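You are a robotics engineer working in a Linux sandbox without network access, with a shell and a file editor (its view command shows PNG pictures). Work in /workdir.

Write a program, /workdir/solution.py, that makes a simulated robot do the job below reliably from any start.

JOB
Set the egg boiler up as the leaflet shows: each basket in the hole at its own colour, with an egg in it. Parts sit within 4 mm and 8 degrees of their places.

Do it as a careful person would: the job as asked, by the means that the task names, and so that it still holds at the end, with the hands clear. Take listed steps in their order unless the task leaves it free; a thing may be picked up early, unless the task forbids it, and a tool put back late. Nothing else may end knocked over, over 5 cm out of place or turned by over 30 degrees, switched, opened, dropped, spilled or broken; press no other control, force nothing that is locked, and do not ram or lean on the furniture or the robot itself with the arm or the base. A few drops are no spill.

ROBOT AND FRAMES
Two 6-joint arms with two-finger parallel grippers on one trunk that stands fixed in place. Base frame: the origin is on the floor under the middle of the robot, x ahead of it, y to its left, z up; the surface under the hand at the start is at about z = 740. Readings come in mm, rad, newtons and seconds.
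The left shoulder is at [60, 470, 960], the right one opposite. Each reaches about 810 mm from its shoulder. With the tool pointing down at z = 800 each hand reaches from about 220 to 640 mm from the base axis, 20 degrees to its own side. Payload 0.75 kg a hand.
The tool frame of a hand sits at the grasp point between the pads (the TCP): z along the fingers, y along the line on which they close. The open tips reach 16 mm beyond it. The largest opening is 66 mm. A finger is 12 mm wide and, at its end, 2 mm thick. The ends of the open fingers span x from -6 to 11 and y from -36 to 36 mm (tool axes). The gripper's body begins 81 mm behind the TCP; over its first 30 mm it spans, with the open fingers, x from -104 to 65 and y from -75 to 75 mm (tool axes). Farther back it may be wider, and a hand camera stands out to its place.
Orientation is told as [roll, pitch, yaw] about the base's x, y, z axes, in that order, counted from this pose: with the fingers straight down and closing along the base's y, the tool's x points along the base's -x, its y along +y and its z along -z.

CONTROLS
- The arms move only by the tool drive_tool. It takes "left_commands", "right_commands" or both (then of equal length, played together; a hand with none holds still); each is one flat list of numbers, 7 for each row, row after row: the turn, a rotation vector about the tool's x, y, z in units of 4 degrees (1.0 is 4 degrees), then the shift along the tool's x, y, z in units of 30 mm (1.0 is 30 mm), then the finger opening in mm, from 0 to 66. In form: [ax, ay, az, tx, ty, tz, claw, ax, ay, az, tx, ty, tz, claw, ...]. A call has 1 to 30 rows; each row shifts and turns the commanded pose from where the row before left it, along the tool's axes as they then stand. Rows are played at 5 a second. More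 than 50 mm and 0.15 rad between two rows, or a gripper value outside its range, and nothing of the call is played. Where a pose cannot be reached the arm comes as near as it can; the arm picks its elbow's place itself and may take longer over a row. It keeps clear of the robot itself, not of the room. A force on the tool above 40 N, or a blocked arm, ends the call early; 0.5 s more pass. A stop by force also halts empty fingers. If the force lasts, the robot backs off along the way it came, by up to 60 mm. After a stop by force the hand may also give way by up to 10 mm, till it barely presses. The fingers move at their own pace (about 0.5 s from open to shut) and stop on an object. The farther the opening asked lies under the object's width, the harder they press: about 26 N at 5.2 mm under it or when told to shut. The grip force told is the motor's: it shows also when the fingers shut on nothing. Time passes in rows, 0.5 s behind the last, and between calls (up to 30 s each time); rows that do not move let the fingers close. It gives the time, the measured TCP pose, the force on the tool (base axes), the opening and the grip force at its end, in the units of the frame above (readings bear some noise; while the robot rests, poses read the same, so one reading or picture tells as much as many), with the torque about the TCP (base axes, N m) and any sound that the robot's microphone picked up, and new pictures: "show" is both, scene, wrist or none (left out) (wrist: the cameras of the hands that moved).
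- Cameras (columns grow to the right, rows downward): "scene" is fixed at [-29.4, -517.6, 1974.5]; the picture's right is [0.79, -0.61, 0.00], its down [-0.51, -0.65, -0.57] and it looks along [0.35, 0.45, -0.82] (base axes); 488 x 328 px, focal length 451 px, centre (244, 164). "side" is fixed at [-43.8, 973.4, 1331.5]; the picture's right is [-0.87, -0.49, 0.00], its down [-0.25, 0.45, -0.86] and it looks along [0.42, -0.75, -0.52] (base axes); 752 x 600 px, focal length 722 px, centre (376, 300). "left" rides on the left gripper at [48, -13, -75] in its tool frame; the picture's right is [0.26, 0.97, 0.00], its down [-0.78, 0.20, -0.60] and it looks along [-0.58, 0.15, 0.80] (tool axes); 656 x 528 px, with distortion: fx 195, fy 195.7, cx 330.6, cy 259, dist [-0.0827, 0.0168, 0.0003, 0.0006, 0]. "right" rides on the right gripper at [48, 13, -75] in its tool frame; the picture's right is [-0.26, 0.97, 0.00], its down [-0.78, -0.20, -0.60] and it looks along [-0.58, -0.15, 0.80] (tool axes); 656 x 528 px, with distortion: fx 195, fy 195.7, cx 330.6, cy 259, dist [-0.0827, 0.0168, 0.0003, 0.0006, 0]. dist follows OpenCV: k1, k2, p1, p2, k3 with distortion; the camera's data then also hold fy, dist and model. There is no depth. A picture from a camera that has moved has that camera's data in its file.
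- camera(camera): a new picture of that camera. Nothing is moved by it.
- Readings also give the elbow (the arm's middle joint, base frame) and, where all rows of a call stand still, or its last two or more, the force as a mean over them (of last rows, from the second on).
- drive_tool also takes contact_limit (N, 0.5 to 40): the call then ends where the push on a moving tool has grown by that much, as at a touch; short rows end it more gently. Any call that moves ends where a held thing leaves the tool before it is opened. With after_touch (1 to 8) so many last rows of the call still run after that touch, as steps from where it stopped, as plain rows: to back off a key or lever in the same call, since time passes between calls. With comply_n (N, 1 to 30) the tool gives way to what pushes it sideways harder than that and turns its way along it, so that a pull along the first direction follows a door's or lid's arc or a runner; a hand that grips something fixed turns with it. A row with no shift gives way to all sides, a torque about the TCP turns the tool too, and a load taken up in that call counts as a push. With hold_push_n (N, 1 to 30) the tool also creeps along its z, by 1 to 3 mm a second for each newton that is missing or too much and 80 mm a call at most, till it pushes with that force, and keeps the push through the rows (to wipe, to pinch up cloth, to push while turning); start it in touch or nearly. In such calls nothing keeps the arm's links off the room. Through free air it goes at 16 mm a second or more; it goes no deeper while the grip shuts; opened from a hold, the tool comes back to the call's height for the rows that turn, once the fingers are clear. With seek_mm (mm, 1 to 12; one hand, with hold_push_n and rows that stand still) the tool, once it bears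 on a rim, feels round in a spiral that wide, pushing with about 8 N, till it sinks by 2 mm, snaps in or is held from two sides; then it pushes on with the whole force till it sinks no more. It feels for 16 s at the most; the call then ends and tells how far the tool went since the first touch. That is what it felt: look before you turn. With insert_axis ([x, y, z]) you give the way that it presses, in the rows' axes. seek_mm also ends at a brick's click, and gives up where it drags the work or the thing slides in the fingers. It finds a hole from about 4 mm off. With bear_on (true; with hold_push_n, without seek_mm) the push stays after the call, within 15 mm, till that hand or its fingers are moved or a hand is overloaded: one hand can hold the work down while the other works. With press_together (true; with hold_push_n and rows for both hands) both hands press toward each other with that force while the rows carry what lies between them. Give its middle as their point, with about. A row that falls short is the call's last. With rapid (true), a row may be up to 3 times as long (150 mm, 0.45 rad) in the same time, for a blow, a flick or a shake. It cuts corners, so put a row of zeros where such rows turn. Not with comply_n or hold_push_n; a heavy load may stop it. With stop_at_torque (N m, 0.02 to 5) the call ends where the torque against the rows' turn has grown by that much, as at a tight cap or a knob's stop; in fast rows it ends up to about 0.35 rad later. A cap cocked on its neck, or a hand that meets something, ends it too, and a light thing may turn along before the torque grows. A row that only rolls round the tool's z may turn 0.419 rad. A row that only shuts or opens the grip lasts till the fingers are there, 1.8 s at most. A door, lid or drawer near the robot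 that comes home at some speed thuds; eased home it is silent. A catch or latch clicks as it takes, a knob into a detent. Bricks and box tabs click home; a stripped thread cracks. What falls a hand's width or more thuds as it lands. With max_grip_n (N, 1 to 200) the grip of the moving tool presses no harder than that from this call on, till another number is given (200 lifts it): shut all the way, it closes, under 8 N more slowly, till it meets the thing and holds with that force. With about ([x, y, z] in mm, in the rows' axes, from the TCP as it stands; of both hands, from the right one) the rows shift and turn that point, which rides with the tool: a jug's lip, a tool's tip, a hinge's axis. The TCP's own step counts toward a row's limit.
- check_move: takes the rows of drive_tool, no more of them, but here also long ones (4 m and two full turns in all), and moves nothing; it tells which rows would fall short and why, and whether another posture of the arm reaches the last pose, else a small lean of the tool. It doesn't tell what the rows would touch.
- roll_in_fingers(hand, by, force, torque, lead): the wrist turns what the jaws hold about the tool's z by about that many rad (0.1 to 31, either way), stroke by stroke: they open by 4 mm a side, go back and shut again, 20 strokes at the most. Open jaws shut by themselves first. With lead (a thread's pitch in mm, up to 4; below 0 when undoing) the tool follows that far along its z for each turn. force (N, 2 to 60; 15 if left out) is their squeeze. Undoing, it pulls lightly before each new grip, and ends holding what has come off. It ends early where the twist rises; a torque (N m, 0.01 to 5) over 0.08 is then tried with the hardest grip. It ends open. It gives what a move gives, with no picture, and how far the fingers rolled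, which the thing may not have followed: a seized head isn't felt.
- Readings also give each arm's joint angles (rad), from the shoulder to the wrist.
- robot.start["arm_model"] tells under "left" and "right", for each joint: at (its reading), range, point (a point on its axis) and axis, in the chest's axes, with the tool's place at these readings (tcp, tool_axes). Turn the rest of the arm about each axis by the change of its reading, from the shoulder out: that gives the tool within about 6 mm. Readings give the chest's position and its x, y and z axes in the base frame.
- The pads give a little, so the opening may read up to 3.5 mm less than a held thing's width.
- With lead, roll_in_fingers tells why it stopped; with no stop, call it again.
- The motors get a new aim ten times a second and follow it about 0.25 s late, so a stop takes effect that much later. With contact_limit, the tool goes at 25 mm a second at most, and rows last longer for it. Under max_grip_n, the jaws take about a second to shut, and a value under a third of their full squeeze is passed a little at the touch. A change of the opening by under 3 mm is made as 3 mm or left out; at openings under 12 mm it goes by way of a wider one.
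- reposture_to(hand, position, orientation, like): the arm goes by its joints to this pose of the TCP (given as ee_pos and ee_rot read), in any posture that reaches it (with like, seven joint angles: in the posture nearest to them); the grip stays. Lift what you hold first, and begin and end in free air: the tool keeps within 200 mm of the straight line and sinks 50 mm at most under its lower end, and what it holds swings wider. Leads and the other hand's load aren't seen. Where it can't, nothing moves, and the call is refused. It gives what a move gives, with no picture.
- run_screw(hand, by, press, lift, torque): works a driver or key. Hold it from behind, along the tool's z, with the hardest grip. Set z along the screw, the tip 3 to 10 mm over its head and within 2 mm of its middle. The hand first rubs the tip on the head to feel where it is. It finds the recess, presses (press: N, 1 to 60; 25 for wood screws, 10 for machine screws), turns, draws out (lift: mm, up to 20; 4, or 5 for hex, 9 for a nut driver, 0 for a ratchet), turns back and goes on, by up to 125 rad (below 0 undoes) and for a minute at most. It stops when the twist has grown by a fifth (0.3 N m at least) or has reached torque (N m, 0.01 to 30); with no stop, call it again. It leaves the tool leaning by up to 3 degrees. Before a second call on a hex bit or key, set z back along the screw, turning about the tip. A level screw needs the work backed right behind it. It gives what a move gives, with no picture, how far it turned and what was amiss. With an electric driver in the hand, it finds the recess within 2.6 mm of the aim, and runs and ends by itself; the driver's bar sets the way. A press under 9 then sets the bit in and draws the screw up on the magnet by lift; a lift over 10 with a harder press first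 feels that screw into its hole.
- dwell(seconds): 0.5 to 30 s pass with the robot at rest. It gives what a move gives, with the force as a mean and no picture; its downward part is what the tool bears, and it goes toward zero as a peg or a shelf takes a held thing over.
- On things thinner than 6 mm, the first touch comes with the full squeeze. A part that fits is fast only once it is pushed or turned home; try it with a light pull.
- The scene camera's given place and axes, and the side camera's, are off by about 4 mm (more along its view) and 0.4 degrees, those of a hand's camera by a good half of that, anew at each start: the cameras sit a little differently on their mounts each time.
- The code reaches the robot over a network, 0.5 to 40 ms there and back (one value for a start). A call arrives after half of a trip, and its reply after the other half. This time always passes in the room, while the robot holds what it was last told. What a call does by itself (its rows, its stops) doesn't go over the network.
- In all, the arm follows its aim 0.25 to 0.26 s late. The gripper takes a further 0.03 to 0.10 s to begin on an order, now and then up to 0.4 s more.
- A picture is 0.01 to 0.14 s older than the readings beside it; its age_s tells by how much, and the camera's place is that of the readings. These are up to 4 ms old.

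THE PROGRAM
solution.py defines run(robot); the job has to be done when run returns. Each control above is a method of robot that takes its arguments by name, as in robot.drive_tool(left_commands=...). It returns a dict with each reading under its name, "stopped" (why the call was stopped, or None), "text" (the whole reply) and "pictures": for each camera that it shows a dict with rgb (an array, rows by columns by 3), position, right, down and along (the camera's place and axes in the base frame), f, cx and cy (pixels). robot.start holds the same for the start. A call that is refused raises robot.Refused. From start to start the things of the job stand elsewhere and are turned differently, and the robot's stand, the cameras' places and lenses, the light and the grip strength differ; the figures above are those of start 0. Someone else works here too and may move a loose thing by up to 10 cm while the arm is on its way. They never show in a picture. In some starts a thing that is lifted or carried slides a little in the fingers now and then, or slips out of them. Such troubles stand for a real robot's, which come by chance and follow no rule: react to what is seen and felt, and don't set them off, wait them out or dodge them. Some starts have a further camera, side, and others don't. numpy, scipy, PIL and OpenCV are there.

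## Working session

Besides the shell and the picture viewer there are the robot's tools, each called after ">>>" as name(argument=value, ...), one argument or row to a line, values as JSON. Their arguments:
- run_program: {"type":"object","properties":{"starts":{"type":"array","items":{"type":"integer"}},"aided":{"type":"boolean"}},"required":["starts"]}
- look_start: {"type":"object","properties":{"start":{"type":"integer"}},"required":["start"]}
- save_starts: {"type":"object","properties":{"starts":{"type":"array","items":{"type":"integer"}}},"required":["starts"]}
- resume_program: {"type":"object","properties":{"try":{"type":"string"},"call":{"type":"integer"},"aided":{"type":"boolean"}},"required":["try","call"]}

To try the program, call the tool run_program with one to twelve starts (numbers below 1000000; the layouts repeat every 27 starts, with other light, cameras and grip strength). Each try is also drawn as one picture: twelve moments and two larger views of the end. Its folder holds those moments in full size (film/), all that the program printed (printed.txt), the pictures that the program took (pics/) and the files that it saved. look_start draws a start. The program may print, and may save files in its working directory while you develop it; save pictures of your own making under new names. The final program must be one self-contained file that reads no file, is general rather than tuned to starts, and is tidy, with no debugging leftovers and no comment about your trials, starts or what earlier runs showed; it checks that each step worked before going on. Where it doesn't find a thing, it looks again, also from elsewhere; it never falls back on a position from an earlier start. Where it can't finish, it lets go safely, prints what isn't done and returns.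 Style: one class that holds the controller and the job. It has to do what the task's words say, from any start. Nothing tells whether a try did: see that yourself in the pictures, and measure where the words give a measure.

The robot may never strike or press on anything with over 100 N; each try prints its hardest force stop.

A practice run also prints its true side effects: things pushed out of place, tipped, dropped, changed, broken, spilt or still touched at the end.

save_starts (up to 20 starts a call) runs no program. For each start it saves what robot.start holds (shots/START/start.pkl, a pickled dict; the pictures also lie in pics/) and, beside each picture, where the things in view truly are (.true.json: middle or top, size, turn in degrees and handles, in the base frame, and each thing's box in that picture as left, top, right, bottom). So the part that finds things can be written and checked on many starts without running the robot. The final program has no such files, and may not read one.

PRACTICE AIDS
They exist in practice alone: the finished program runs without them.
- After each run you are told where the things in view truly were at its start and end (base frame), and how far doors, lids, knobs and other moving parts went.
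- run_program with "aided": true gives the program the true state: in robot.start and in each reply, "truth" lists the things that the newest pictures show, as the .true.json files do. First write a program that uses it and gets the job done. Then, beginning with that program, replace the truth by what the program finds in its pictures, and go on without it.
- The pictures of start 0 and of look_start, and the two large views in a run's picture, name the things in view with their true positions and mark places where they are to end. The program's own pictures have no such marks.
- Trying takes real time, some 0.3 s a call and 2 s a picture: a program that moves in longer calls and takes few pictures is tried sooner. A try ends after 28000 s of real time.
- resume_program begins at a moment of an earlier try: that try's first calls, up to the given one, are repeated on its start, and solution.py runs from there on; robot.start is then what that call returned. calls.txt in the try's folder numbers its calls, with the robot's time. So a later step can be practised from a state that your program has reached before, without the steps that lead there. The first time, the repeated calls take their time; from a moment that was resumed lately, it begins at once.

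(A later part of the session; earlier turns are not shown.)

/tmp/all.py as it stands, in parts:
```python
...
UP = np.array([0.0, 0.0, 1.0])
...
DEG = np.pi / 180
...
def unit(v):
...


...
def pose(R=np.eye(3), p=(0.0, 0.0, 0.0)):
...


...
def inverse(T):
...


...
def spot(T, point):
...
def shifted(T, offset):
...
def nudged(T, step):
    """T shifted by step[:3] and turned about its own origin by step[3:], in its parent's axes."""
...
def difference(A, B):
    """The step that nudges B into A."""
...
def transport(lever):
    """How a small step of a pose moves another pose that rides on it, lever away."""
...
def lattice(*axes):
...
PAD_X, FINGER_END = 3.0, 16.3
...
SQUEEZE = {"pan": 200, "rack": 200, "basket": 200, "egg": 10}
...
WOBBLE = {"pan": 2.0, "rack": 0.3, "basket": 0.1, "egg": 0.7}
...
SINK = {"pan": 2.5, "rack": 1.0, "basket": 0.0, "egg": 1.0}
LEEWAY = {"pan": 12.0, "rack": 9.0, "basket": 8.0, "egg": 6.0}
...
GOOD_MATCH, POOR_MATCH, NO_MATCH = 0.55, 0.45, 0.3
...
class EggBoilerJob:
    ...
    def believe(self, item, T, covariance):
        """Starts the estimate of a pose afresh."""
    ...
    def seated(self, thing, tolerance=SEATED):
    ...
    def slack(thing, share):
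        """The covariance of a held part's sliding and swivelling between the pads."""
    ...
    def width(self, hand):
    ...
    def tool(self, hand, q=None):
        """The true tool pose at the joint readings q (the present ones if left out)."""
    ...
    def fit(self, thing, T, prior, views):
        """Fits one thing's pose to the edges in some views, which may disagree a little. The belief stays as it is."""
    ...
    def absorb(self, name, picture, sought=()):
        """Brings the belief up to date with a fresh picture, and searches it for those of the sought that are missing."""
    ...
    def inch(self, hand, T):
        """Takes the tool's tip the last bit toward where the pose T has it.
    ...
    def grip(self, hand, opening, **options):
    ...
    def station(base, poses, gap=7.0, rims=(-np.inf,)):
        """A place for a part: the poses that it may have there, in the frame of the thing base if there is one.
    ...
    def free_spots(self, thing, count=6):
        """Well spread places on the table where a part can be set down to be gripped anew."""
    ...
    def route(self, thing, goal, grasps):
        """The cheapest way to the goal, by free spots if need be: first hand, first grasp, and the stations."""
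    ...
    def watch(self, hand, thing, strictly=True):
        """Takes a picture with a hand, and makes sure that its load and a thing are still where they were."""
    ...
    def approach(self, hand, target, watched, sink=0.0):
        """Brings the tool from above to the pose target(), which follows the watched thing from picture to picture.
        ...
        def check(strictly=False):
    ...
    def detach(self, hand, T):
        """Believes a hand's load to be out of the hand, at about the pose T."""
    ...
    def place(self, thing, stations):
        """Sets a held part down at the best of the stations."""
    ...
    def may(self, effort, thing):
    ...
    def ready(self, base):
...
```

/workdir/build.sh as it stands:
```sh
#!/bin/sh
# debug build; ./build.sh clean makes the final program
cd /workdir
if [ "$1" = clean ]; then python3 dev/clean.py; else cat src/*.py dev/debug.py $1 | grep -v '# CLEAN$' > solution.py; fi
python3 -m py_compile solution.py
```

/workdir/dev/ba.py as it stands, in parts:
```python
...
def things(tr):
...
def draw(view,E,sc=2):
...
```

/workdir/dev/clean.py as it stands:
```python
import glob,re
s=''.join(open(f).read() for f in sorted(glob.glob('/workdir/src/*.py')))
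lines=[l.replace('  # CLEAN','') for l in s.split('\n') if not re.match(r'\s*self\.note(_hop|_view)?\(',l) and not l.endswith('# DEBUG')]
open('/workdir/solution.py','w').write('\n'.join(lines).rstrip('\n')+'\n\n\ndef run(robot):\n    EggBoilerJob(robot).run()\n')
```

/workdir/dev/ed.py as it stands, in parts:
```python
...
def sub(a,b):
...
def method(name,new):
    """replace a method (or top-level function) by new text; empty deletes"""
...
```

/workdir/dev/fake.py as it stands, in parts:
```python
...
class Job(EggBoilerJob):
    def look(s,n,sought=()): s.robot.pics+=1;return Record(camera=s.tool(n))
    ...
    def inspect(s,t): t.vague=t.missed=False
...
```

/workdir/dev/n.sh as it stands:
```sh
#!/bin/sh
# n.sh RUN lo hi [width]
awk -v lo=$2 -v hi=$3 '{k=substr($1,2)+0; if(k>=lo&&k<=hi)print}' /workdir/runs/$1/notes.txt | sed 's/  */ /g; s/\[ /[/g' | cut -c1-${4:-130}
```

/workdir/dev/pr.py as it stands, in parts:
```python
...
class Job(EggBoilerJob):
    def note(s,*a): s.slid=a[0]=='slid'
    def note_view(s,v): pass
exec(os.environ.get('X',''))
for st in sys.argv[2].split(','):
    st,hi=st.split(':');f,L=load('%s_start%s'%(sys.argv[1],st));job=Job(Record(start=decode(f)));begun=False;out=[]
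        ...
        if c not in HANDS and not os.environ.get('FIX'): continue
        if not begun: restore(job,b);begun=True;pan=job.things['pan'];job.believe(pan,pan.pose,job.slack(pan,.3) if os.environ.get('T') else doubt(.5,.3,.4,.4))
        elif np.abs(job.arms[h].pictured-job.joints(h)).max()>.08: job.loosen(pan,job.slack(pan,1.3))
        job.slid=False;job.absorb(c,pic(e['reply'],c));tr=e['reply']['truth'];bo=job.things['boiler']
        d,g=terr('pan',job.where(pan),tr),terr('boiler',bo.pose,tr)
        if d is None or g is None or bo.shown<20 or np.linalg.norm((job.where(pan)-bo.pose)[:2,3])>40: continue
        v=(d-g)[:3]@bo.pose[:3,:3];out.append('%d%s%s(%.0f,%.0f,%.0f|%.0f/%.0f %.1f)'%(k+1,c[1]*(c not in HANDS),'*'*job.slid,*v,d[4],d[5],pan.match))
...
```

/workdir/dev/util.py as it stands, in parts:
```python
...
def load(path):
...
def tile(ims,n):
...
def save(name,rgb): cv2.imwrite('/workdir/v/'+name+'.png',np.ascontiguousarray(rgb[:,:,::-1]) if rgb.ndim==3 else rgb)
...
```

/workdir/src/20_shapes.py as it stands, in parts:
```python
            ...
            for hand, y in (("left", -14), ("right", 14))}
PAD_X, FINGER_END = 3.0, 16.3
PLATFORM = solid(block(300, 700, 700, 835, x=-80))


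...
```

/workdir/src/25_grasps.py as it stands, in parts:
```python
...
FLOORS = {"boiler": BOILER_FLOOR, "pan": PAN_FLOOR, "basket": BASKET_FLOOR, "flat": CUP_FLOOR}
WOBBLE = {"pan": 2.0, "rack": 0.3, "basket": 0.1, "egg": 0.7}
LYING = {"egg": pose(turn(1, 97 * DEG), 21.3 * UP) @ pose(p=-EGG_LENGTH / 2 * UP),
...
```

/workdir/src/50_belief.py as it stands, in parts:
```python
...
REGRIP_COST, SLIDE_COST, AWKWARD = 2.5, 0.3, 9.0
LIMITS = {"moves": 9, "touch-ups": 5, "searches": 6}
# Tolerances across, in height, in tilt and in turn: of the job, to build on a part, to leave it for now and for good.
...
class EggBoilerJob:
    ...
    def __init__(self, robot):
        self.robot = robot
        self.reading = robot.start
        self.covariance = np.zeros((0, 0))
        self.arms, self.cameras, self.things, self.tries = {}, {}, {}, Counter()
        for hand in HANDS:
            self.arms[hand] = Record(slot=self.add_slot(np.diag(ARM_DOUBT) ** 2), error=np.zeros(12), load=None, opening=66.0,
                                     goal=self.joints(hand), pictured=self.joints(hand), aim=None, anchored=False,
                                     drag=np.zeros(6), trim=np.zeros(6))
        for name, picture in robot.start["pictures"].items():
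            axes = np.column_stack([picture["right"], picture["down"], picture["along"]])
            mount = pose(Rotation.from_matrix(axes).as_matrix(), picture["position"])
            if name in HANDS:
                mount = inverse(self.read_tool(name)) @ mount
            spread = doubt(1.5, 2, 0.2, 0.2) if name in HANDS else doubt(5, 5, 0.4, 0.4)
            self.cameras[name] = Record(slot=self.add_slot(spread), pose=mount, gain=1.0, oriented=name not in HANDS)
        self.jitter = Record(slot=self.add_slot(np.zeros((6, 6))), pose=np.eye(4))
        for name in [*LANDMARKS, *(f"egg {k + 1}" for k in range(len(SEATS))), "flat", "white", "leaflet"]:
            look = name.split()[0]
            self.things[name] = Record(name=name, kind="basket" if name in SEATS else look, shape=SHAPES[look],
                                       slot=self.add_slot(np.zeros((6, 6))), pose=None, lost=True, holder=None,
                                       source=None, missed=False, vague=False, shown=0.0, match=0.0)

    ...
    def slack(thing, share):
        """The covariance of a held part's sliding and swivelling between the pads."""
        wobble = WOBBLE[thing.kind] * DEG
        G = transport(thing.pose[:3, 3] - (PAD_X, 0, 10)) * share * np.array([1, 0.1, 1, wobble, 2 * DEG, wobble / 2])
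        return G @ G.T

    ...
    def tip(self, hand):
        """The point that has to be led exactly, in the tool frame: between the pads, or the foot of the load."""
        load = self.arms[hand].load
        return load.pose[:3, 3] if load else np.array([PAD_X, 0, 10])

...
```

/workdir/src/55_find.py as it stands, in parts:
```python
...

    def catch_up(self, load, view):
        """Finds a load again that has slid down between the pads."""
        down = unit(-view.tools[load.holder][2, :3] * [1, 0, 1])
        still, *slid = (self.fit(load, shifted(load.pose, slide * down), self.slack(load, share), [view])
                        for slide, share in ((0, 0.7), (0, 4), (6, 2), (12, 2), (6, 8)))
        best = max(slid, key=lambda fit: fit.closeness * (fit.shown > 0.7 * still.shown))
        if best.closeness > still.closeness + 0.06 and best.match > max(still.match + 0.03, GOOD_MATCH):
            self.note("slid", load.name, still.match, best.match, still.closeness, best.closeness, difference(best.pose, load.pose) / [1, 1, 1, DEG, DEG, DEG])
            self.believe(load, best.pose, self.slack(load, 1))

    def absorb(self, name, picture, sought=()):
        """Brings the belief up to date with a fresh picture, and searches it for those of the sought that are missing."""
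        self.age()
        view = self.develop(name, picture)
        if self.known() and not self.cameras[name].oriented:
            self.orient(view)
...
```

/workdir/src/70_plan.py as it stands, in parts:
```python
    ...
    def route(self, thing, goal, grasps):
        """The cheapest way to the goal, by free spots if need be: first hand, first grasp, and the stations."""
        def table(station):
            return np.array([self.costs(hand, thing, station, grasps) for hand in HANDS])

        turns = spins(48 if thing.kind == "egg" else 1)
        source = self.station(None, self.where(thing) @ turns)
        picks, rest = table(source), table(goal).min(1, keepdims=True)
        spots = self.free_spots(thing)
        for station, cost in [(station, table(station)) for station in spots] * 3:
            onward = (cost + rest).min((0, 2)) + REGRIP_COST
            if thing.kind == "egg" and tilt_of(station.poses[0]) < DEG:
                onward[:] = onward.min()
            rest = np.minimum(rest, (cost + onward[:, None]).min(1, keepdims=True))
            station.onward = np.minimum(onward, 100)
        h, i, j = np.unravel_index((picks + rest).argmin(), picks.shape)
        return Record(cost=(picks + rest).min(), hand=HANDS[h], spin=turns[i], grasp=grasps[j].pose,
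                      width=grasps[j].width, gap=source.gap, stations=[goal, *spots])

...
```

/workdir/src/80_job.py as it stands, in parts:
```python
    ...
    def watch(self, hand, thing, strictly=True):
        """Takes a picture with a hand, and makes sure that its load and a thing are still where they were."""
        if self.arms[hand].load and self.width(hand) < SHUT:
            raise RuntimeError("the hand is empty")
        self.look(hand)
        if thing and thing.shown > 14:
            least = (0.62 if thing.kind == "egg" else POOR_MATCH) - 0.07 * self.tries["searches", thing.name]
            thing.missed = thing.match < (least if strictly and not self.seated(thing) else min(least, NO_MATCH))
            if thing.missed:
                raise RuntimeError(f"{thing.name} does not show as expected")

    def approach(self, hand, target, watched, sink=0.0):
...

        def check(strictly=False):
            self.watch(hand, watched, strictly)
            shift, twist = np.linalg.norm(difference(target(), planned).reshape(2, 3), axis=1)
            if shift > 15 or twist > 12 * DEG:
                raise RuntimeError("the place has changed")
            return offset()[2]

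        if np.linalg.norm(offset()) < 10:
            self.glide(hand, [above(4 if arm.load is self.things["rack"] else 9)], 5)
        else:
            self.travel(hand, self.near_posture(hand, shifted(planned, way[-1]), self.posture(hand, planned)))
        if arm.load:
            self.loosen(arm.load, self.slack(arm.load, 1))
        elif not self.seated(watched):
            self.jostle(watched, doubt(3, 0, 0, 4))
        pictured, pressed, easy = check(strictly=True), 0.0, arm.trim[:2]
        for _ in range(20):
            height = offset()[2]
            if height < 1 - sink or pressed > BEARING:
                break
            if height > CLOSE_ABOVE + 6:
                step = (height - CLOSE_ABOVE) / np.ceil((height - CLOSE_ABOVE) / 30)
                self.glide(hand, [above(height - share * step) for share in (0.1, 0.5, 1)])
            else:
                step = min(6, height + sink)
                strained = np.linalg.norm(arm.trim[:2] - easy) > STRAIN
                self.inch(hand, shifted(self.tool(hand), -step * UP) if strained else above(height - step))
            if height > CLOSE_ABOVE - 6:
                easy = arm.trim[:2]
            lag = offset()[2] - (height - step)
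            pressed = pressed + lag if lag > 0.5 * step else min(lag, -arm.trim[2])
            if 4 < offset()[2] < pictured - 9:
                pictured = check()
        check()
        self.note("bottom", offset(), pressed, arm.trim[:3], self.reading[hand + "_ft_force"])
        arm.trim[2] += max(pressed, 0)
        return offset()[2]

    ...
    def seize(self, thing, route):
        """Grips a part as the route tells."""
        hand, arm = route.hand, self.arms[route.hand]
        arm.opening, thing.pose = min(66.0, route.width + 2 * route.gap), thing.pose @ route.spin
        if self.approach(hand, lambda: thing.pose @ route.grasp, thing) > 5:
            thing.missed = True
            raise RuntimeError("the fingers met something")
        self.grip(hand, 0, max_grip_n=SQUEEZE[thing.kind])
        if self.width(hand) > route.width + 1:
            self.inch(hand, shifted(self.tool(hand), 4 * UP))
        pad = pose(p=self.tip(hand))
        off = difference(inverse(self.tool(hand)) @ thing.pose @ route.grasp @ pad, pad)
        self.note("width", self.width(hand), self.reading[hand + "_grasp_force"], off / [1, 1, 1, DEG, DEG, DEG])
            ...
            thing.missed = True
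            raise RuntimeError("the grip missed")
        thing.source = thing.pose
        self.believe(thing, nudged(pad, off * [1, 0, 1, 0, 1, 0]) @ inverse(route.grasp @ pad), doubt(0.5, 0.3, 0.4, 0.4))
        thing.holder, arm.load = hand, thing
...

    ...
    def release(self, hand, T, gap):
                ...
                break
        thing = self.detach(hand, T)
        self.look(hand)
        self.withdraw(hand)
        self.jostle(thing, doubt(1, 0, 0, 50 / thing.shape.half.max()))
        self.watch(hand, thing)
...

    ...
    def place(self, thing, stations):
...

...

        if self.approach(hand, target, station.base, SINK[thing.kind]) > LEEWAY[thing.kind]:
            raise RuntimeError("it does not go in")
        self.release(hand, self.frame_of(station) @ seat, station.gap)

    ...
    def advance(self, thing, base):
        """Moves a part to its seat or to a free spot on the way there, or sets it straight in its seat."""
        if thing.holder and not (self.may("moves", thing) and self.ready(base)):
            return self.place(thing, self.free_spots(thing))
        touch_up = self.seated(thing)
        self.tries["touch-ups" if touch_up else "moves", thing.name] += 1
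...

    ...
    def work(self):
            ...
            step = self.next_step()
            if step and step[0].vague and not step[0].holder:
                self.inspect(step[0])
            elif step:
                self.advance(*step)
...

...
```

```bash
cd /workdir/dev; ./n.sh 014_start99 596 620 170 | grep -v "guess\|hop"; echo; ./n.sh 014_start104 704 730 150 | grep -v "guess"; ./n.sh 014_start104 730 976 150 | grep  "width\|bottom\|found egg 5\|route"
```

```text
[596 805] look left boil:139/0.81 pan:49/0.68 rack:51/0.72 red:17/0.85 yell:30/0.81 blue:29/0.72 purp:10/0.83 egg4:31/0.76 whit:33/0.66
[598 807] look left boil:120/0.84 pan:43/0.70 rack:52/0.74 red:12/0.83 yell:39/0.78 blue:33/0.72 egg3:9/0.78 egg4:31/0.76 whit:29/0.62
[600 809] look left boil:101/0.85 pan:38/0.61 rack:62/0.72 red:12/0.84 yell:43/0.78 blue:38/0.75 egg3:11/0.73 egg4:32/0.74 whit:24/0.62
[602 811] look left boil:90/0.84 pan:37/0.55 rack:55/0.72 red:20/0.82 yell:38/0.76 blue:28/0.69 egg3:18/0.77 egg4:26/0.80 whit:10/0.59
[605 814] look left boil:75/0.86 pan:34/0.59 rack:55/0.69 red:17/0.80 yell:34/0.68 blue:24/0.78 egg3:20/0.73 egg4:23/0.80 whit:6/0.61
[608 816] look left boil:19/0.86 pan:25/0.68 rack:45/0.68 red:18/0.80 yell:27/0.82 blue:26/0.28 egg3:19/0.75 egg4:15/0.81
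[608 816] SETBACK blue does not show as expected
[612 823] seek blue False 26.00 0.28
[613 823] look left boil:143/0.81 pan:42/0.69 rack:51/0.73 red:18/0.84 yell:30/0.80 blue:35/0.75 purp:9/0.79 egg4:32/0.77 whit:37/0.67
[616 833] look right boil:197/0.77 pan:53/0.59 rack:16/0.59 red:8/0.77 yell:14/0.68 gree:13/0.65 blue:11/0.84 purp:16/0.81 egg1:11/0.73 flat:38/0.78 whit:13/0.72
[618 836] look right boil:177/0.70 pan:59/0.54 rack:32/0.62 red:13/0.76 yell:26/0.76 gree:14/0.79 blue:13/0.85 purp:16/0.84 egg1:10/0.70 egg3:3/0.62 whit:24/0.64
[620 840] look right boil:199/0.77 pan:55/0.57 rack:16/0.65 red:10/0.80 yell:14/0.71 gree:14/0.62 blue:11/0.84 purp:16/0.84 egg1:12/0.72 flat:34/0.80 whit:13/0.75
[620 840] found blue [516.8 363.5 764.3] 81.09 0.08 70.52 0.82
[620 840] route egg 4 blue left 2.58 43 [199.3 369.3 33.7 0. ]
[620 840] place 3.13 blue [0. 0. 4.] slide 0.83

[704 1010] look right egg4:38/0.66 flat:29/0.68
[704 1010] found egg 4 [689.6 -174.3 738.7] -4.41 0.13 111.40 0.70
[704 1010] inspect egg 4 [(4, 33), (4, 33), (90, 24), (176, 26), (175, 26), (176, 27), (62, 11), (4, 33)]
[704 1010] route egg 5 purple right 7.16 43 [256.3 24.1 0.4 0. ]
[707 1022] look right boil:33/0.68 pan:5/0.66 egg2:13/0.76 egg4:14/0.32 egg5:30/0.83 flat:183/0.69
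[709 1024] look right boil:29/0.70 egg2:7/0.67 egg4:4/0.27 egg5:31/0.81 flat:162/0.70
[710 1026] hop r z795 err [-1.3 -1.2 -2.4] [-0.2 1. 0.2] trim [-0.1 2. -4.2]
[711 1027] hop r z787 err [1.3 1.1 2.4] [0.4 0.3 0.2] trim [1.7 2.8 -1.7]
[712 1027] look right boil:27/0.70 egg2:4/0.44 egg5:33/0.76 flat:155/0.70
[713 1028] hop r z783 err [-0.1 0. -1.5] [0. 0.6 0.5] trim [0.1 1.4 -4.1]
[714 1029] hop r z775 err [-0.5 -0.2 0.1] [-0.1 0.8 0.6] trim [0.5 1.7 -2.5]
[715 1030] hop r z772 err [-1.2 -0.7 -2.3] [-0.2 1. 0.6] trim [0.9 1.9 -2.5]
[716 1030] look right boil:23/0.75 egg5:36/0.80 flat:150/0.68
[716 1030] bottom [-0.7 -0.5 -1.7] -2.26 [0.9 1.9 -2.5] [-7.5, -5.4, 0.8]
[718 1033] hop r z775 err [-1.6 -1.3 -3.9] [-0.2 0.3 -0.4] trim [0.1 3. -0.7]
[718 1033] width 47.00 8.70 [1.3 -2.2 -1.1 -0. 1.2 0.5]
[719 1034] SETBACK the grip missed
[720 1035] hop r z778 err [-1.4 -1.4 -3. ] [-0.1 0.3 -0.1] trim [1.2 3.8 2. ]
[721 1036] hop r z784 err [1.1 0.4 2. ] [0.5 -0.3 0.3] trim [2.4 4.7 4.9]
[722 1038] hop r z796 err [1.4 0.5 1.8] [0.6 -0.5 0.2] trim [0.9 3.6 2.8]
[723 1039] seek egg 5 False 36.73 0.80
[725 1044] look right boil:31/0.74 egg4:13/0.65 egg5:34/0.65 flat:211/0.53
[727 1047] look right boil:7/0.82 egg2:39/0.75 egg4:20/0.60 egg5:38/0.76 flat:205/0.74
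[729 1053] look right boil:29/0.59 pan:25/0.60 rack:5/0.61 yell:3/0.71 gree:7/0.67 blue:3/0.66 purp:7/0.65 egg4:46/0.20 egg5:30/0.76 flat:171/0.59 whi
[729 1053] found egg 5 [567.9 -116.4 745. ] -170.40 0.06 103.92 0.77
[729 1053] inspect egg 5 [(4, 39), (4, 40), (21, 25), (175, 34), (174, 33), (174, 34), (119, 26), (4, 40)]
[729 1053] route egg 5 purple right 7.28 43 [252.4 24.4 0.4 0. ]
[739 1068] bottom [0.1 -0.5 0.1] -1.17 [-0.1 2.8 -3.9] [-0.4, 0.6, 1.3]
[741 1070] width 46.80 8.70 [-0.1 -1.1 -0.9 0.6 0.4 -1.4]
[752 1092] route egg 5 purple right 7.34 43 [251.1 24.2 0.3 0. ]
[763 1112] bottom [0.3 0.4 0.7] -1.14 [-0.7 3. -4.1] [1.0, 0.4, 1.5]
[765 1114] width 47.00 8.30 [3.1 -1.9 -1.1 -0.2 0.9 1.8]
[776 1134] found egg 5 [566.9 -117.7 745.2] 3.07 0.01 102.77 0.77
[776 1134] route egg 2 purple right 6.28 43 [378.9 29. 0.4 0. ]
[786 1149] bottom [1. 0.8 1. ] 0.90 [-0.6 2.1 -1.6] [1.5, 1.0, 1.6]
[787 1152] width 41.40 9.20 [0.7 0.9 0.1 -0.4 0.4 -0.3]
[805 1170] bottom [-1.1 -1.3 -0.5] 0.39 [0.8 3.1 -3.7] [-4.3, -4.3, 8.4]
[818 1191] route egg 2 purple left 3.49 43 [265.6 27.8 0.2 0. ]
[829 1213] bottom [0.5 -0.3 0.8] -1.42 [3.1 1.2 1.4] [0.0, 1.2, 2.2]
[830 1215] width 41.40 8.90 [-0.1 0.1 0.1 -0.4 0.6 0.4]
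[851 1237] bottom [-1.2 -0.1 -0.5] 0.37 [3.7 1.7 -0.5] [4.2, -2.8, 5.3]
[858 1246] route egg 4 yellow right 5.77 43 [332.9 29.9 0.4 0. ]
[870 1265] bottom [-0.9 -0.4 -1.1] -0.88 [-1.3 2.8 -4.9] [-8.3, -3.4, 2.6]
[871 1267] width 40.30 8.50 [-1.5 1. -0.2 0.4 -0.5 0.2]
[887 1286] bottom [0.2 -0.5 -0.2] 0.79 [-0.1 3.7 -0.8] [-1.6, -3.1, 1.3]
[894 1292] route egg 4 yellow left 1.66 43 [190.3 28.1 0.1 0. ]
[905 1312] bottom [-1. 0.9 -0.4] -1.91 [3.1 2. 1.1] [-1.1, 0.6, 2.9]
[906 1314] width 41.00 8.50 [0.6 -1.7 -2.1 0.5 0.8 -1. ]
[927 1340] bottom [1. 0.2 0. ] -0.16 [1.6 1.5 0.2] [1.3, 0.0, 0.8]
[934 1347] route egg 5 white right 5.59 43 [248.4 25.3 0.1 0. ]
[947 1370] bottom [0.4 0.2 -0.1] -0.10 [-1.5 4.9 -1.5] [0.0, -0.5, 0.7]
[949 1372] width 47.30 7.90 [2.8 0.5 -2. -0.4 1. -0.1]
[960 1392] found egg 5 [564.8 -114.6 744.4] 1.95 0.04 103.12 0.78
[960 1392] route egg 5 white right 5.47 43 [247.1 24.6 0.3 0. ]
[970 1408] bottom [-1.1 -0.5 -0.3] -0.80 [-0.5 4.7 -2.4] [-2.5, -3.2, 1.6]
[971 1410] width 41.20 8.30 [-1.1 -0.7 0.4 -0.5 0.6 0.4]
```

```bash
cd /workdir/dev; ./n.sh 014_start108 407 455 150 | grep -v "guess"| sed 's/look left.*egg4/egg4/'; ls ../runs/014_start104; grep -n "^719\|^718\|^717" ../runs/014_start104/calls.txt | cut -c1-200
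```

```text
[407 531] look left boil:131/0.82 pan:56/0.70 rack:108/0.77 yell:30/0.80 gree:74/0.81 blue:8/0.86 purp:78/0.80 flat:18/0.82 whit:23/0.76
[407 531] released purple [509.2 130.3 764.5] [2.5 0.1 0.6 1.6] 0.80
[407 531] route egg 4 red left 5.00 43 [153.8 24.4 0.2 0. ]
[410 545] egg4:28/0.82 egg5:35/0.84 egg6:32/0.84 flat:201/0.75
[412 548] egg4:29/0.80 egg5:39/0.83 egg6:35/0.84 flat:180/0.76
[413 550] hop l z790 err [0.4 -2.1 3.4] [-0.4 -0.6 -0.2] trim [0.9 0.2 -0.5]
[414 551] hop l z788 err [-1. 1.8 -6.4] [0.6 -0. 0.3] trim [0.5 1.8 -3.9]
[415 551] egg4:29/0.80 egg5:44/0.83 egg6:38/0.83 flat:152/0.75
[416 552] hop l z776 err [0.2 0.2 2.1] [0.4 -0.2 0.2] trim [1.4 -0.5 2.4]
[417 554] hop l z772 err [-2. 1. -8.4] [0.6 0.3 -0. ] trim [0.9 -0.1 0.3]
[418 554] egg4:30/0.82 egg5:47/0.82 egg6:29/0.83 flat:127/0.72
[418 554] bottom [-2.2 1.4 -8.7] -8.39 [0.9 -0.1 0.3] [4.0, -5.1, 0.4]
[420 556] STOP clock: 556.5left_ee_pos: [503.2, -30.6, 777.5]left_ee_rot: [-0.052, 0.39, 2.51]left_ft_force: [1.0, -0.6, 0.2]left_torque: [-0.07, -0.0
[420 556] SETBACK stopped in row 2 (left hand): the held thing left the tool; the commanded pose is now the measured one
[421 558] hop l z773 err [-2.2 1.6 -5.3] [0.3 0.6 0.1] trim [-4.7 4.9 -21.1]
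[422 560] hop l z779 err [0.3 1.1 0.4] [0.4 0.1 0.3] trim [-2.7 3.4 -15.1]
[423 561] hop l z791 err [-1.1 1.1 -4.8] [0.8 0.5 0.2] trim [-3.6 2.7 -14.8]
[424 563] route egg 4 red left 5.06 43 [154.2 24.4 0.1 0. ]
[427 568] egg4:28/0.66 egg5:32/0.84 egg6:30/0.84 flat:220/0.72
[429 570] egg4:28/0.62 egg5:36/0.84 egg6:32/0.85 flat:200/0.72
[431 573] egg4:29/0.64 egg5:41/0.83 egg6:35/0.84 flat:159/0.73
[432 574] hop l z788 err [0.3 0.7 -1.3] [0.4 0.2 0.2] trim [-0.5 -2. -0.9]
[433 576] hop l z780 err [0.7 -1.6 -2.8] [0.1 0.2 -0.1] trim [-0.9 -2.2 0.4]
[434 576] egg4:30/0.62 egg5:45/0.84 egg6:38/0.83 flat:135/0.74
[435 578] hop l z772 err [-2.7 1.5 -9. ] [0.7 0.6 -0.3] trim [-1.5 -0.4 3.1]
[436 578] egg4:30/0.51 egg5:48/0.83 egg6:30/0.82 flat:116/0.72
[436 578] bottom [-3.1 0.8 -8.8] -9.02 [-1.5 -0.4 3.1] [6.7, -8.6, -1.2]
[438 581] hop l z771 err [1.3 -1.3 4. ] [-0.3 -0.3 0.1] trim [0.5 -3.2 7.8]
[438 581] width 47.10 8.50 [0.1 -0.3 3.7 -0.4 0.6 0.2]
[439 582] SETBACK the grip missed
[440 583] hop l z782 err [2. -0.7 0.6] [-0.2 -0.5 0.1] trim [-0.8 -1.8 2.3]
[441 584] hop l z788 err [-0.9 -1.1 -0.8] [-0.2 0.2 -0.4] trim [-2.6 -1. 1.4]
[442 586] hop l z800 err [1.1 -0.7 3. ] [-0.1 -0.3 -0.4] trim [-1. -0.2 2.2]
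[443 588] seek egg 4 False 30.58 0.51
[447 600] look right boil:98/0.69 pan:20/0.67 yell:5/0.86 gree:15/0.84 egg2:27/0.79 egg3:34/0.85 egg4:33/0.53 egg5:35/0.82 egg6:29/0.84 flat:176/0.74
[449 604] look right boil:39/0.77 pan:36/0.66 rack:8/0.79 red:7/0.83 yell:8/0.85 gree:10/0.81 purp:10/0.85 egg3:48/0.84 egg4:29/0.32 egg5:46/0.80 egg6
[451 610] look right boil:50/0.80 pan:12/0.64 purp:5/0.84 egg1:36/0.72 egg2:5/0.82 egg3:12/0.82 egg4:38/0.58 egg5:31/0.81 egg6:15/0.82 flat:136/0.77
[451 610] found egg 4 [505.3 -32.1 749.8] -8.40 42.87 96.06 0.83
[451 610] inspect egg 4 [(48, 63), (48, 64), (49, 60), (117, 32), (116, 32), (118, 33), (110, 37), (48, 62)]
[451 610] route egg 4 red right 9.12 43 [164. 16.7 48.2 0. ]
[453 643] look right boil:127/0.86 pan:18/0.63 egg3:29/0.85 egg4:40/0.84 egg5:35/0.84 egg6:23/0.84 flat:157/0.74
[455 646] look right boil:75/0.85 pan:3/0.68 egg3:18/0.84 egg4:41/0.82 egg5:42/0.84 egg6:26/0.82 flat:122/0.71
calls.txt
film.png
notes.txt
printed.txt
solution.py
717:717 1031.8 s drive_tool
718:718 1032.7 s drive_tool
719:719 1033.8 s drive_tool
```

```bash
cd /workdir/dev && export OMP_NUM_THREADS=1 OPENBLAS_NUM_THREADS=1 && python3 - <<'E'
from ed import *
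sub('''WOBBLE = {"pan": 2.0, "rack": 0.3, "basket": 0.1, "egg": 0.7}''',
'''# The play of a held part: how far it slides in mm, and how far it rocks between the pads in degrees.
PLAY = {"pan": (0.05, 2.0), "rack": (1.0, 0.3), "basket": (1.0, 0.1), "egg": (1.0, 0.7)}''')
sub('''PAD_X, FINGER_END = 3.0, 16.3
''','''PAD_X, FINGER_END = 3.0, 16.3
PINCH = np.array([PAD_X, 0.0, 10.0])
''')
sub('''        wobble = WOBBLE[thing.kind] * DEG
        G = transport(thing.pose[:3, 3] - (PAD_X, 0, 10)) * share * np.array([1, 0.1, 1, wobble, 2 * DEG, wobble / 2])
''','''        slide, rock = PLAY[thing.kind]
        G = transport(thing.pose[:3, 3] - PINCH) * share * np.array([slide, 0.1, slide, rock * DEG, 2 * DEG, rock * DEG / 2])
''')
sub('''if load else np.array([PAD_X, 0, 10])''','''if load else PINCH''')
method('catch_up','''
    def catch_up(self, load, view):
        """Finds a load again that has slid down between the pads or, being the pan, swung about them."""
        if load.kind == "pan":
            moves = [nudged(pose(p=PINCH), step) @ pose(p=-PINCH) for step in lattice(0, 0, 0, (-0.2, 0, 0.2), (-0.2, 0, 0.2), 0)]
            starts = [(move @ load.pose, 2) for move in moves]
        else:
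            down = unit(-view.tools[load.holder][2, :3] * [1, 0, 1])
            starts = [(shifted(load.pose, slide * down), share) for slide, share in ((0, 4), (6, 2), (12, 2), (6, 8))]
        still, *slid = (self.fit(load, T, self.slack(load, share), [view]) for T, share in [(load.pose, 0.7), *starts])
        best = max(slid, key=lambda fit: fit.closeness * (fit.shown > 0.7 * still.shown))
        if best.closeness > still.closeness + 0.06 and best.match > max(still.match + 0.03, POOR_MATCH if load.kind == "pan" else GOOD_MATCH):
            self.note("slid", load.name, still.match, best.match, still.closeness, best.closeness, difference(best.pose, load.pose) / [1, 1, 1, DEG, DEG, DEG])
            self.believe(load, best.pose, self.slack(load, 1))
''')
E
time python3 pr.py 014 103:80,100:72,101:55; T=1 python3 pr.py 014 103:80,100:72,101:55
```

```text
103 40(-2,-0,1|5/4 0.6) 42(-2,-0,1|5/4 0.6) 44*(-1,-1,2|9/9 0.6) 48(-3,-2,0|9/14 0.4) 54*(-0,-1,3|15/14 0.7) 56(-0,-2,2|2/2 0.6) 58(0,-2,2|1/0 0.6) 64(-1,-1,2|5/4 0.6) 66(0,-1,3|4/4 0.6) 68*(-0,-1,1|10/10 0.7) 71(-2,-1,0|13/14 0.5) 77(0,0,1|4/4 0.7) 79(-0,-1,1|0/1 0.7)
100 39(2,0,0|3/2 0.6) 41(3,0,1|2/2 0.6) 43(-1,0,1|2/11 0.5) 46(-2,0,2|2/14 0.5) 54(3,-1,-0|2/2 0.6) 56(3,-0,0|2/1 0.6) 58*(3,1,0|11/12 0.6) 64(4,-0,-1|3/3 0.5) 66(4,-0,-1|2/2 0.5) 68*(5,-0,-1|9/10 0.5) 72(5,-0,-1|11/14 0.4)
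101 40(1,-0,-0|1/1 0.6) 42(0,-1,1|2/2 0.5) 44*(1,0,1|8/7 0.6) 46*(1,-1,2|8/8 0.6) 49(1,-1,-2|11/12 0.6) 54*(1,-0,-1|20/20 0.6)
103 40(-2,-1,2|5/4 0.6) 42*(-2,-0,3|5/4 0.6) 44*(-2,-0,3|10/9 0.6) 48(-4,-1,0|10/14 0.4) 54*(-1,0,2|15/14 0.7) 56(-2,-0,2|3/2 0.6) 58(-2,-0,1|1/0 0.6) 64(-3,0,1|5/4 0.6) 66(-2,-0,2|5/4 0.7) 68*(-1,0,0|10/10 0.7) 71(-2,0,-0|13/14 0.5) 77(-1,1,0|4/4 0.7) 79(-1,0,1|1/1 0.7)
100 39(3,0,1|4/2 0.6) 41(4,0,2|2/2 0.4) 43(0,0,2|2/11 0.5) 46(-1,0,2|2/14 0.4) 54(4,-1,0|2/2 0.6) 56(3,-0,1|2/1 0.6) 58*(4,0,1|10/12 0.5) 64(5,-1,-0|3/3 0.5) 66(5,-0,-0|2/2 0.5) 68*(5,-0,1|9/10 0.5) 72(5,-0,0|11/14 0.5)
101 40(1,0,0|2/1 0.6) 42(0,-1,1|1/2 0.6) 44(0,-1,-6|2/7 0.2) 46*(2,-0,2|8/8 0.5) 49(2,-0,-2|11/12 0.6) 54*(3,0,0|20/20 0.6)
real	0m8.712s
user	0m8.150s
sys	0m0.466s
```

```bash
cd /workdir/dev && export OMP_NUM_THREADS=1 OPENBLAS_NUM_THREADS=1 && python3 - <<'E'
s=open('pr.py').read()
s=s.replace("        if d is None or g is None","""        if os.environ.get('V'):
            print(k+1,spot(inverse(pan.pose),PINCH),Rotation.from_matrix(pan.pose[:3,:3]@first[:3,:3].T).as_rotvec()/DEG,job.cameras[h].pose[:3,3],job.slid,d is not None and d[:4],g is not None and g[:4])
            if str(k+1) in os.environ['V'].split(','): ims.append(draw(view,2)[:900,400:])
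        if d is None or g is None""").replace("job.absorb(c,pic","view=job.absorb(c,pic").replace("pan=job.things['pan'];","pan=job.things['pan'];first=pan.pose;").replace("exec(os.environ","ims=[]\nexec(os.environ")
s+="if ims: save('show',tile(ims,len(ims)))\n"
open('pr.py','w').write(s)
E
V=41,64 python3 pr.py 014 100:66
```

```text
32 [-0.5  71.31 54.46] [0.06 1.05 0.79] [ 49.13 -14.1  -77.25] False [ 2.57  1.55 -0.11 -0.68] [0.12 2.57 0.49 0.42]
37 [ 2.04 70.91 53.  ] [-8.64 -0.4   0.32] [ 49.11 -14.11 -77.19] True [-0.17  1.31  0.22 -0.06] [0.13 2.57 0.49 0.42]
39 [ 2.05 71.19 53.03] [-11.83  -0.81  -0.02] [ 49.12 -14.   -77.16] False [-0.05  0.4   0.79  0.22] [0.18 2.37 0.49 0.45]
41 [ 2.05 70.99 53.13] [-12.03   1.23   0.3 ] [ 49.13 -13.93 -77.23] False [-0.11 -0.91  1.18 -0.29] [0.14 2.05 0.49 0.43]
43 [ 2.06 70.87 53.17] [-11.13   2.32   0.73] [ 49.13 -13.85 -77.27] False [0.45 2.85 1.45 0.3 ] [0.21 2.13 0.49 0.42]
46 [ 2.07 70.84 53.17] [-10.91   2.98   0.55] [ 49.11 -13.8  -77.3 ] False [0.69 3.5  2.03 0.41] [0.29 1.98 0.49 0.38]
52 [ 1.84 71.14 54.85] [-10.49  17.37  -0.34] [ 49.12 -13.82 -77.37] True [ 1.93  0.12  0.51 -0.21] [0.32 1.97 0.49 0.37]
54 [ 1.83 71.01 54.84] [-11.18  16.31   0.2 ] [ 49.14 -13.82 -77.32] False [-0.72 -0.92  0.13 -0.48] [0.29 2.14 0.5  0.39]
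56 [ 1.82 70.93 54.82] [-10.57  16.4    0.1 ] [ 49.13 -13.83 -77.27] False [-0.47 -0.23  0.86 -0.42] [0.06 2.27 0.5  0.4 ]
58 [ 1.9  71.21 56.51] [-7.56 29.32 -0.74] [ 49.14 -13.81 -77.29] True [ 0.22 -0.45  0.97  0.35] [-0.08  2.48  0.5   0.43]
64 [ 1.88 71.31 56.53] [-9.19 29.11 -0.15] [ 49.16 -13.8  -77.32] False [-1.01 -1.19 -0.61 -0.27] [-0.05  2.73  0.5   0.41]
66 [ 1.87 71.3  56.53] [-9.19 29.12  0.01] [ 49.16 -13.8  -77.34] False [-0.9  -1.39 -0.34 -0.93] [-0.06  2.67  0.5   0.42]
100 39(2,0,0|3/2 0.6) 41(3,0,1|2/2 0.6) 43(-1,0,1|2/11 0.5) 46(-2,0,2|2/14 0.5) 54(3,-1,-0|2/2 0.6) 56(3,-0,0|2/1 0.6) 58*(3,1,0|11/12 0.6) 64(4,-0,-1|3/3 0.5) 66(4,-0,-1|2/2 0.5)
```

View /workdir/v/show.png

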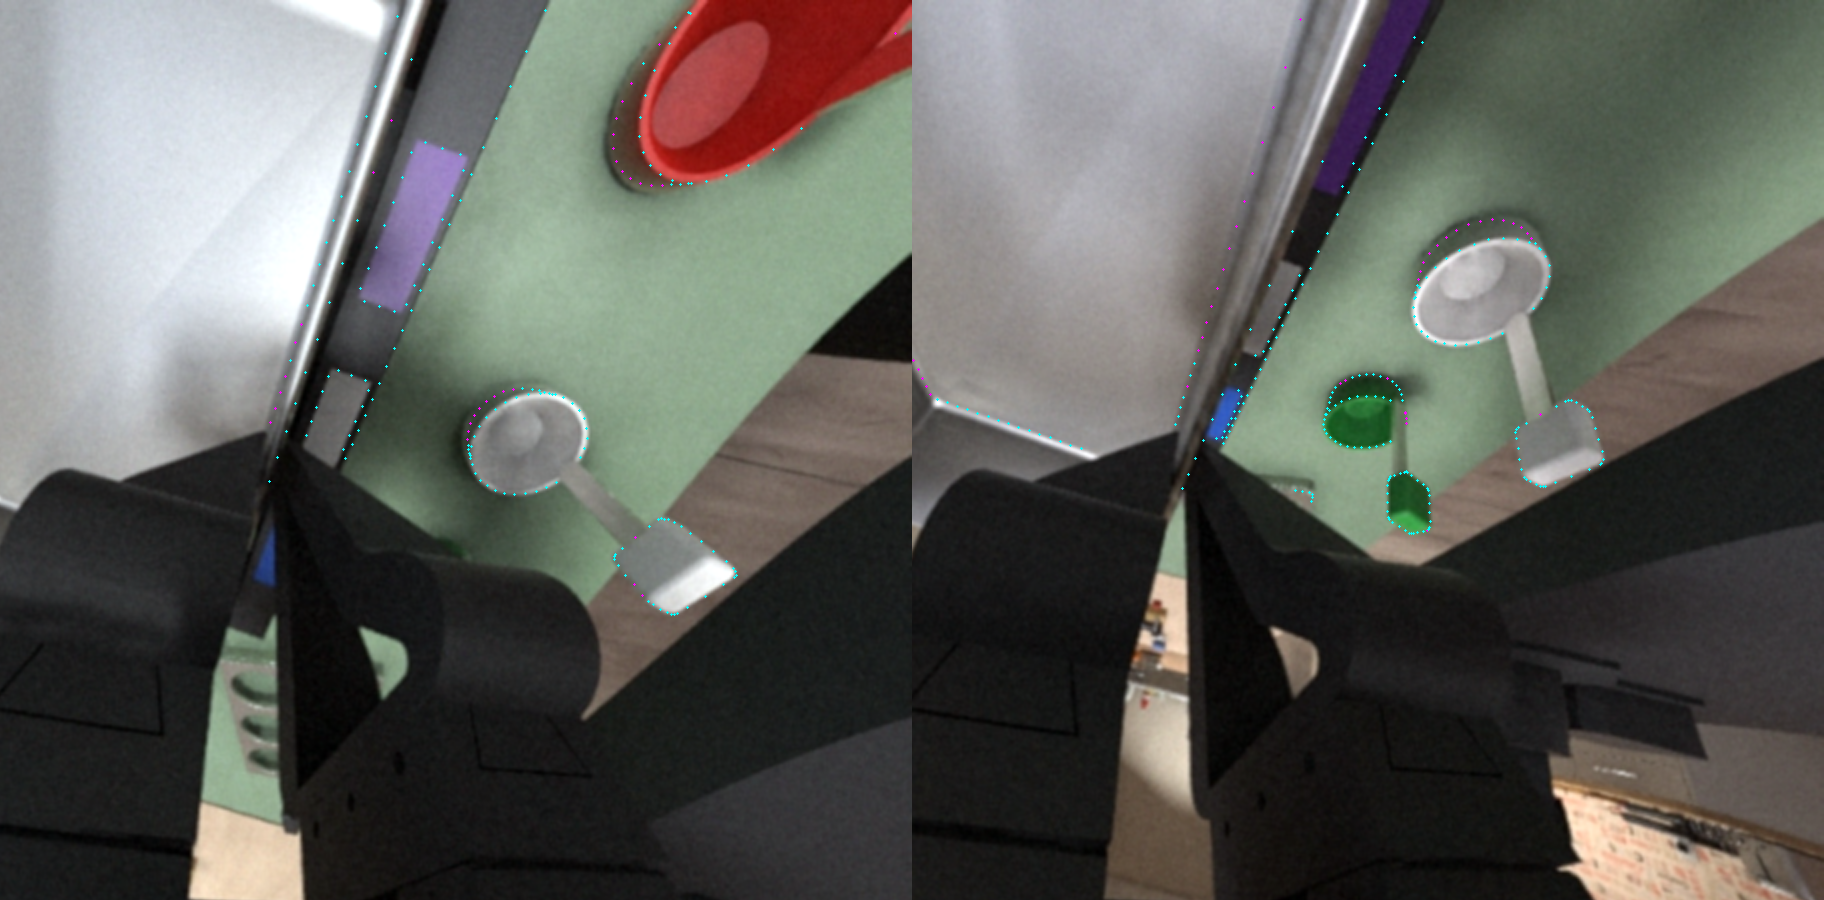

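```bash
cd /workdir/dev && export OMP_NUM_THREADS=1 OPENBLAS_NUM_THREADS=1 && python3 - <<'E'
from ed import *
method('catch_up','''
    def catch_up(self, load, view):
        """Finds a load again that has slid down between the pads or, being the pan, swung about them."""
        def swung(R):
            return pose(R, PINCH - R @ spot(inverse(load.pose), PINCH))

        swings = load.kind == "pan"
        if swings:
            turns = Rotation.from_rotvec(0.2 * lattice((-1, 0, 1), (-1, 0, 1), 0)).as_matrix()
            starts = [(swung(R @ load.pose[:3, :3]), 2) for R in turns]
        else:
            down = unit(-view.tools[load.holder][2, :3] * [1, 0, 1])
            starts = [(shifted(load.pose, slide * down), share) for slide, share in ((0, 4), (6, 2), (12, 2), (6, 8))]
        still, *slid = (self.fit(load, T, self.slack(load, share), [view]) for T, share in [(load.pose, 0.7), *starts])
        best = max(slid, key=lambda fit: fit.closeness * (fit.shown > 0.7 * still.shown))
        if swings:
            best = self.fit(load, swung(best.pose[:3, :3]), self.slack(load, 1), [view])
        if best.closeness > still.closeness + 0.06 and best.match > max(still.match + 0.03, GOOD_MATCH - 0.1 * swings):
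            self.note("slid", load.name, still.match, best.match, still.closeness, best.closeness, difference(best.pose, load.pose) / [1, 1, 1, DEG, DEG, DEG])
            self.believe(load, best.pose, self.slack(load, 1))
''')
E
python3 pr.py 014 103:80,100:72,101:55
```

```text
103 40(-2,-0,1|5/4 0.6) 42(-2,-0,1|5/4 0.6) 44*(-2,-0,1|8/9 0.6) 48*(-0,-0,0|13/14 0.6) 54*(-0,-0,1|14/14 0.7) 56(-0,-1,1|3/2 0.6) 58(0,-1,1|1/0 0.6) 64(-1,-0,1|5/4 0.6) 66(0,-1,1|4/4 0.6) 68*(0,-0,0|10/10 0.6) 71(-1,-0,0|13/14 0.5) 77(1,0,0|4/4 0.7) 79(0,-0,1|1/1 0.7)
100 39(-0,0,-1|3/2 0.6) 41(1,1,1|4/2 0.6) 43(-2,1,0|3/11 0.5) 46(-3,1,1|3/14 0.5) 54(1,-0,-0|2/2 0.6) 56(1,-0,1|2/1 0.6) 58*(1,0,-0|11/12 0.5) 64(2,-1,-0|3/3 0.6) 66(2,-1,0|2/2 0.6) 68*(2,-0,1|10/10 0.5) 72(2,-0,-0|12/14 0.5)
101 40(1,-0,-0|1/1 0.6) 42(0,-1,1|2/2 0.5) 44*(1,-0,1|8/7 0.6) 46*(1,-1,2|8/8 0.6) 49(1,-1,-2|11/12 0.6) 54*(2,-1,-1|20/20 0.6)
```

```bash
cd /workdir/dev && export OMP_NUM_THREADS=1 OPENBLAS_NUM_THREADS=1 && python3 - <<'E'
from ed import *
sub('''source=None, missed=False, vague=False, shown=0.0, match=0.0)''','''source=None, grips=[], missed=False, vague=False, shown=0.0, match=0.0)''')
sub('''LIMITS = {"moves": 9, "touch-ups": 5, "searches": 6}''','''LIMITS = {"moves": 12, "insertions": 3, "touch-ups": 5, "searches": 6}''')
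sub('''            least = (0.62 if thing.kind == "egg" else POOR_MATCH) - 0.07 * self.tries["searches", thing.name]
            thing.missed = thing.match < (least if strictly and not self.seated(thing) else min(least, NO_MATCH))
''','''            least = 0.62 if thing.kind == "egg" and not self.seated(thing) else POOR_MATCH
            least -= 0.07 * self.tries["searches", thing.name]
            thing.missed = thing.match < (least if strictly else min(least, NO_MATCH))
''')
sub('''        def check(strictly=False):
            self.watch(hand, watched, strictly)
''','''        def check(thing, strictly=False):
            self.watch(hand, thing, strictly)
''')
sub("check(strictly=True), 0.0","check(watched, strictly=True), 0.0")
sub('''                pictured = check()
        check()
''','''                pictured = check(watched)
        check(None if arm.load else watched)
''')
sub('''        if self.approach(hand, lambda: thing.pose @ route.grasp, thing) > 5:
            thing.missed = True
            raise RuntimeError("the fingers met something")
        self.grip(hand, 0, max_grip_n=SQUEEZE[thing.kind])
        if self.width(hand) > route.width + 1:
            self.inch(hand, shifted(self.tool(hand), 4 * UP))
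''','''        height = self.approach(hand, lambda: thing.pose @ route.grasp, thing)
        thing.grips.append(self.tool(hand))
        if height > 5:
            thing.missed = True
            raise RuntimeError("the fingers met something")
        if height < -4:
            self.inch(hand, thing.pose @ route.grasp)
        self.grip(hand, 0, max_grip_n=SQUEEZE[thing.kind])
        for _ in range(2):
            if self.width(hand) > route.width + 1 and self.tool(hand)[2, 3] < (thing.pose @ route.grasp)[2, 3] + 2:
                self.inch(hand, shifted(self.tool(hand), 4 * UP))
''')
sub('''        thing.source = thing.pose
''','''        thing.source, self.tries["insertions", thing.name] = thing.pose, 0
''')
sub('''        thing = self.detach(hand, T)
        self.look(hand)
''','''        thing = self.detach(hand, T)
        thing.grips.clear()
        self.look(hand)
''')
sub('''        if self.approach(hand, target, station.base, SINK[thing.kind]) > LEEWAY[thing.kind]:
''','''        self.tries["insertions", thing.name] += 1
        if self.approach(hand, target, station.base, SINK[thing.kind]) > LEEWAY[thing.kind] * (1 if station.base else 2):
''')
sub('''        if thing.holder and not (self.may("moves", thing) and self.ready(base)):
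            return self.place(thing, self.free_spots(thing))
''','''        if thing.holder and not (self.may("moves", thing) and self.may("insertions", thing) and self.ready(base)):
            self.place(thing, self.free_spots(thing))
            base.vague = True
            return
''')
sub('''            if step and step[0].vague and not step[0].holder:
                self.inspect(step[0])
''','''            vague = [thing for thing in step or () if thing.vague and not (thing.holder or thing.lost)]
            if vague:
                self.inspect(vague[0])
''')
sub('''        spots = self.free_spots(thing)
        for station, cost in''','''        tools = source.poses[:, None] @ np.array([grasp.pose for grasp in grasps])
        for failed in thing.grips:
            picks += 2.5 * np.exp(5 * ((tools * failed)[..., :3, :3].sum((2, 3)) - 3))
        spots = self.free_spots(thing)
        for station, cost in''')
sub('''        """The cheapest way to the goal, by free spots if need be: first hand, first grasp, and the stations."""
''','''        """The cheapest way to the goal, by free spots if need be: first hand, first grasp, and the stations.

        Grasps like those that have come to nothing cost more.
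        """
''')
E
grep -n "vague" ../src/*.py | cut -c1-170; cat fake.py | head -60
```

```text
../src/50_belief.py:57:                                       source=None, grips=[], missed=False, vague=False, shown=0.0, match=0.0)
../src/55_find.py:84:            thing.vague = thing.kind == "egg" and len(views) == 1 or tilt_of(best.pose) > 5 * DEG
../src/55_find.py:203:        thing.missed = thing.vague = False
../src/80_job.py:106:        thing.vague = tilt_of(T) > 5 * DEG
../src/80_job.py:211:            base.vague = True
../src/80_job.py:223:                thing.vague = True
../src/80_job.py:248:            vague = [thing for thing in step or () if thing.vague and not (thing.holder or thing.lost)]
../src/80_job.py:249:            if vague:
../src/80_job.py:250:                self.inspect(vague[0])
from h import *
from d1 import truth_of
class Fake:
    Refused=KeyError
    def __init__(s,k):
        s.start=pickle.load(open('/workdir/shots/%d/start.pkl'%k,'rb'))
        trs=[json.load(open(f))['things'] for f in glob.glob('/workdir/shots/%d/pics/*.true.json'%k)]
        s.start['truth']=max(trs,key=lambda t:len(true_poses(t)))
        s.r=dict(s.start);s.pics=0;s.calls=0
    def upd(s,n):
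        s.r=dict(s.r);s.r['clock']+=n*.2+.5;s.calls+=1
        for h,a in s.job.arms.items():
            s.r[h+'_joint angles']=np.insert(a.goal*JOINT_SIGN[h],2,0)
            s.r[h+'_gripper_width']=a.opening if a.opening else s.w
        return s.r
    def reposture_to(s,**k): return s.upd(3)
    def drive_tool(s,**k): return s.upd(len(k.get('left_commands',k.get('right_commands')))/7)
class Job(EggBoilerJob):
    def look(s,n,sought=()): s.robot.pics+=1;return Record(camera=s.tool(n))
    def survey(s,p):
        for n,T in true_poses(s.robot.start['truth']).items(): s.believe(s.things[n],T,AT_REST)
        for x in p: s.peek(x,270);h='left' if x[1]>0 else 'right';s.note('peek',x,s.tool(h)[:3,3],s.joints(h))
    def review(s): pass
    def inspect(s,t): t.vague=t.missed=False
    def seize(s,t,r): s.robot.w=r.width;super().seize(t,r)
    def note(s,*a):
        if a[0] in SHOW: super().note(*a)
SHOW=sys.argv[2].split(',')+['SETBACK']
for k in map(int,sys.argv[1].split(',')):
    f=Fake(k);f.job=Job(f);t0=time.time();f.job.run();print(k,'clock',f.r['clock'],'pics',f.pics,'calls',f.calls,'cpu',time.time()-t0,len(f.job.known()),'tries',sum(f.job.tries.values()),flush=True)
```

```bash
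cd /workdir/dev && export OMP_NUM_THREADS=1 OPENBLAS_NUM_THREADS=1 && python3 fake.py 0,22 none && cd .. && ./build.sh && rm -rf old/src_v6 && cp -r src old/src_v6
```

```text
0 clock 786.700000000002 pics 269 calls 497 cpu 29.862934589385986 16 tries 34
22 clock 719.9000000000024 pics 257 calls 471 cpu 27.930509328842163 16 tries 33
```

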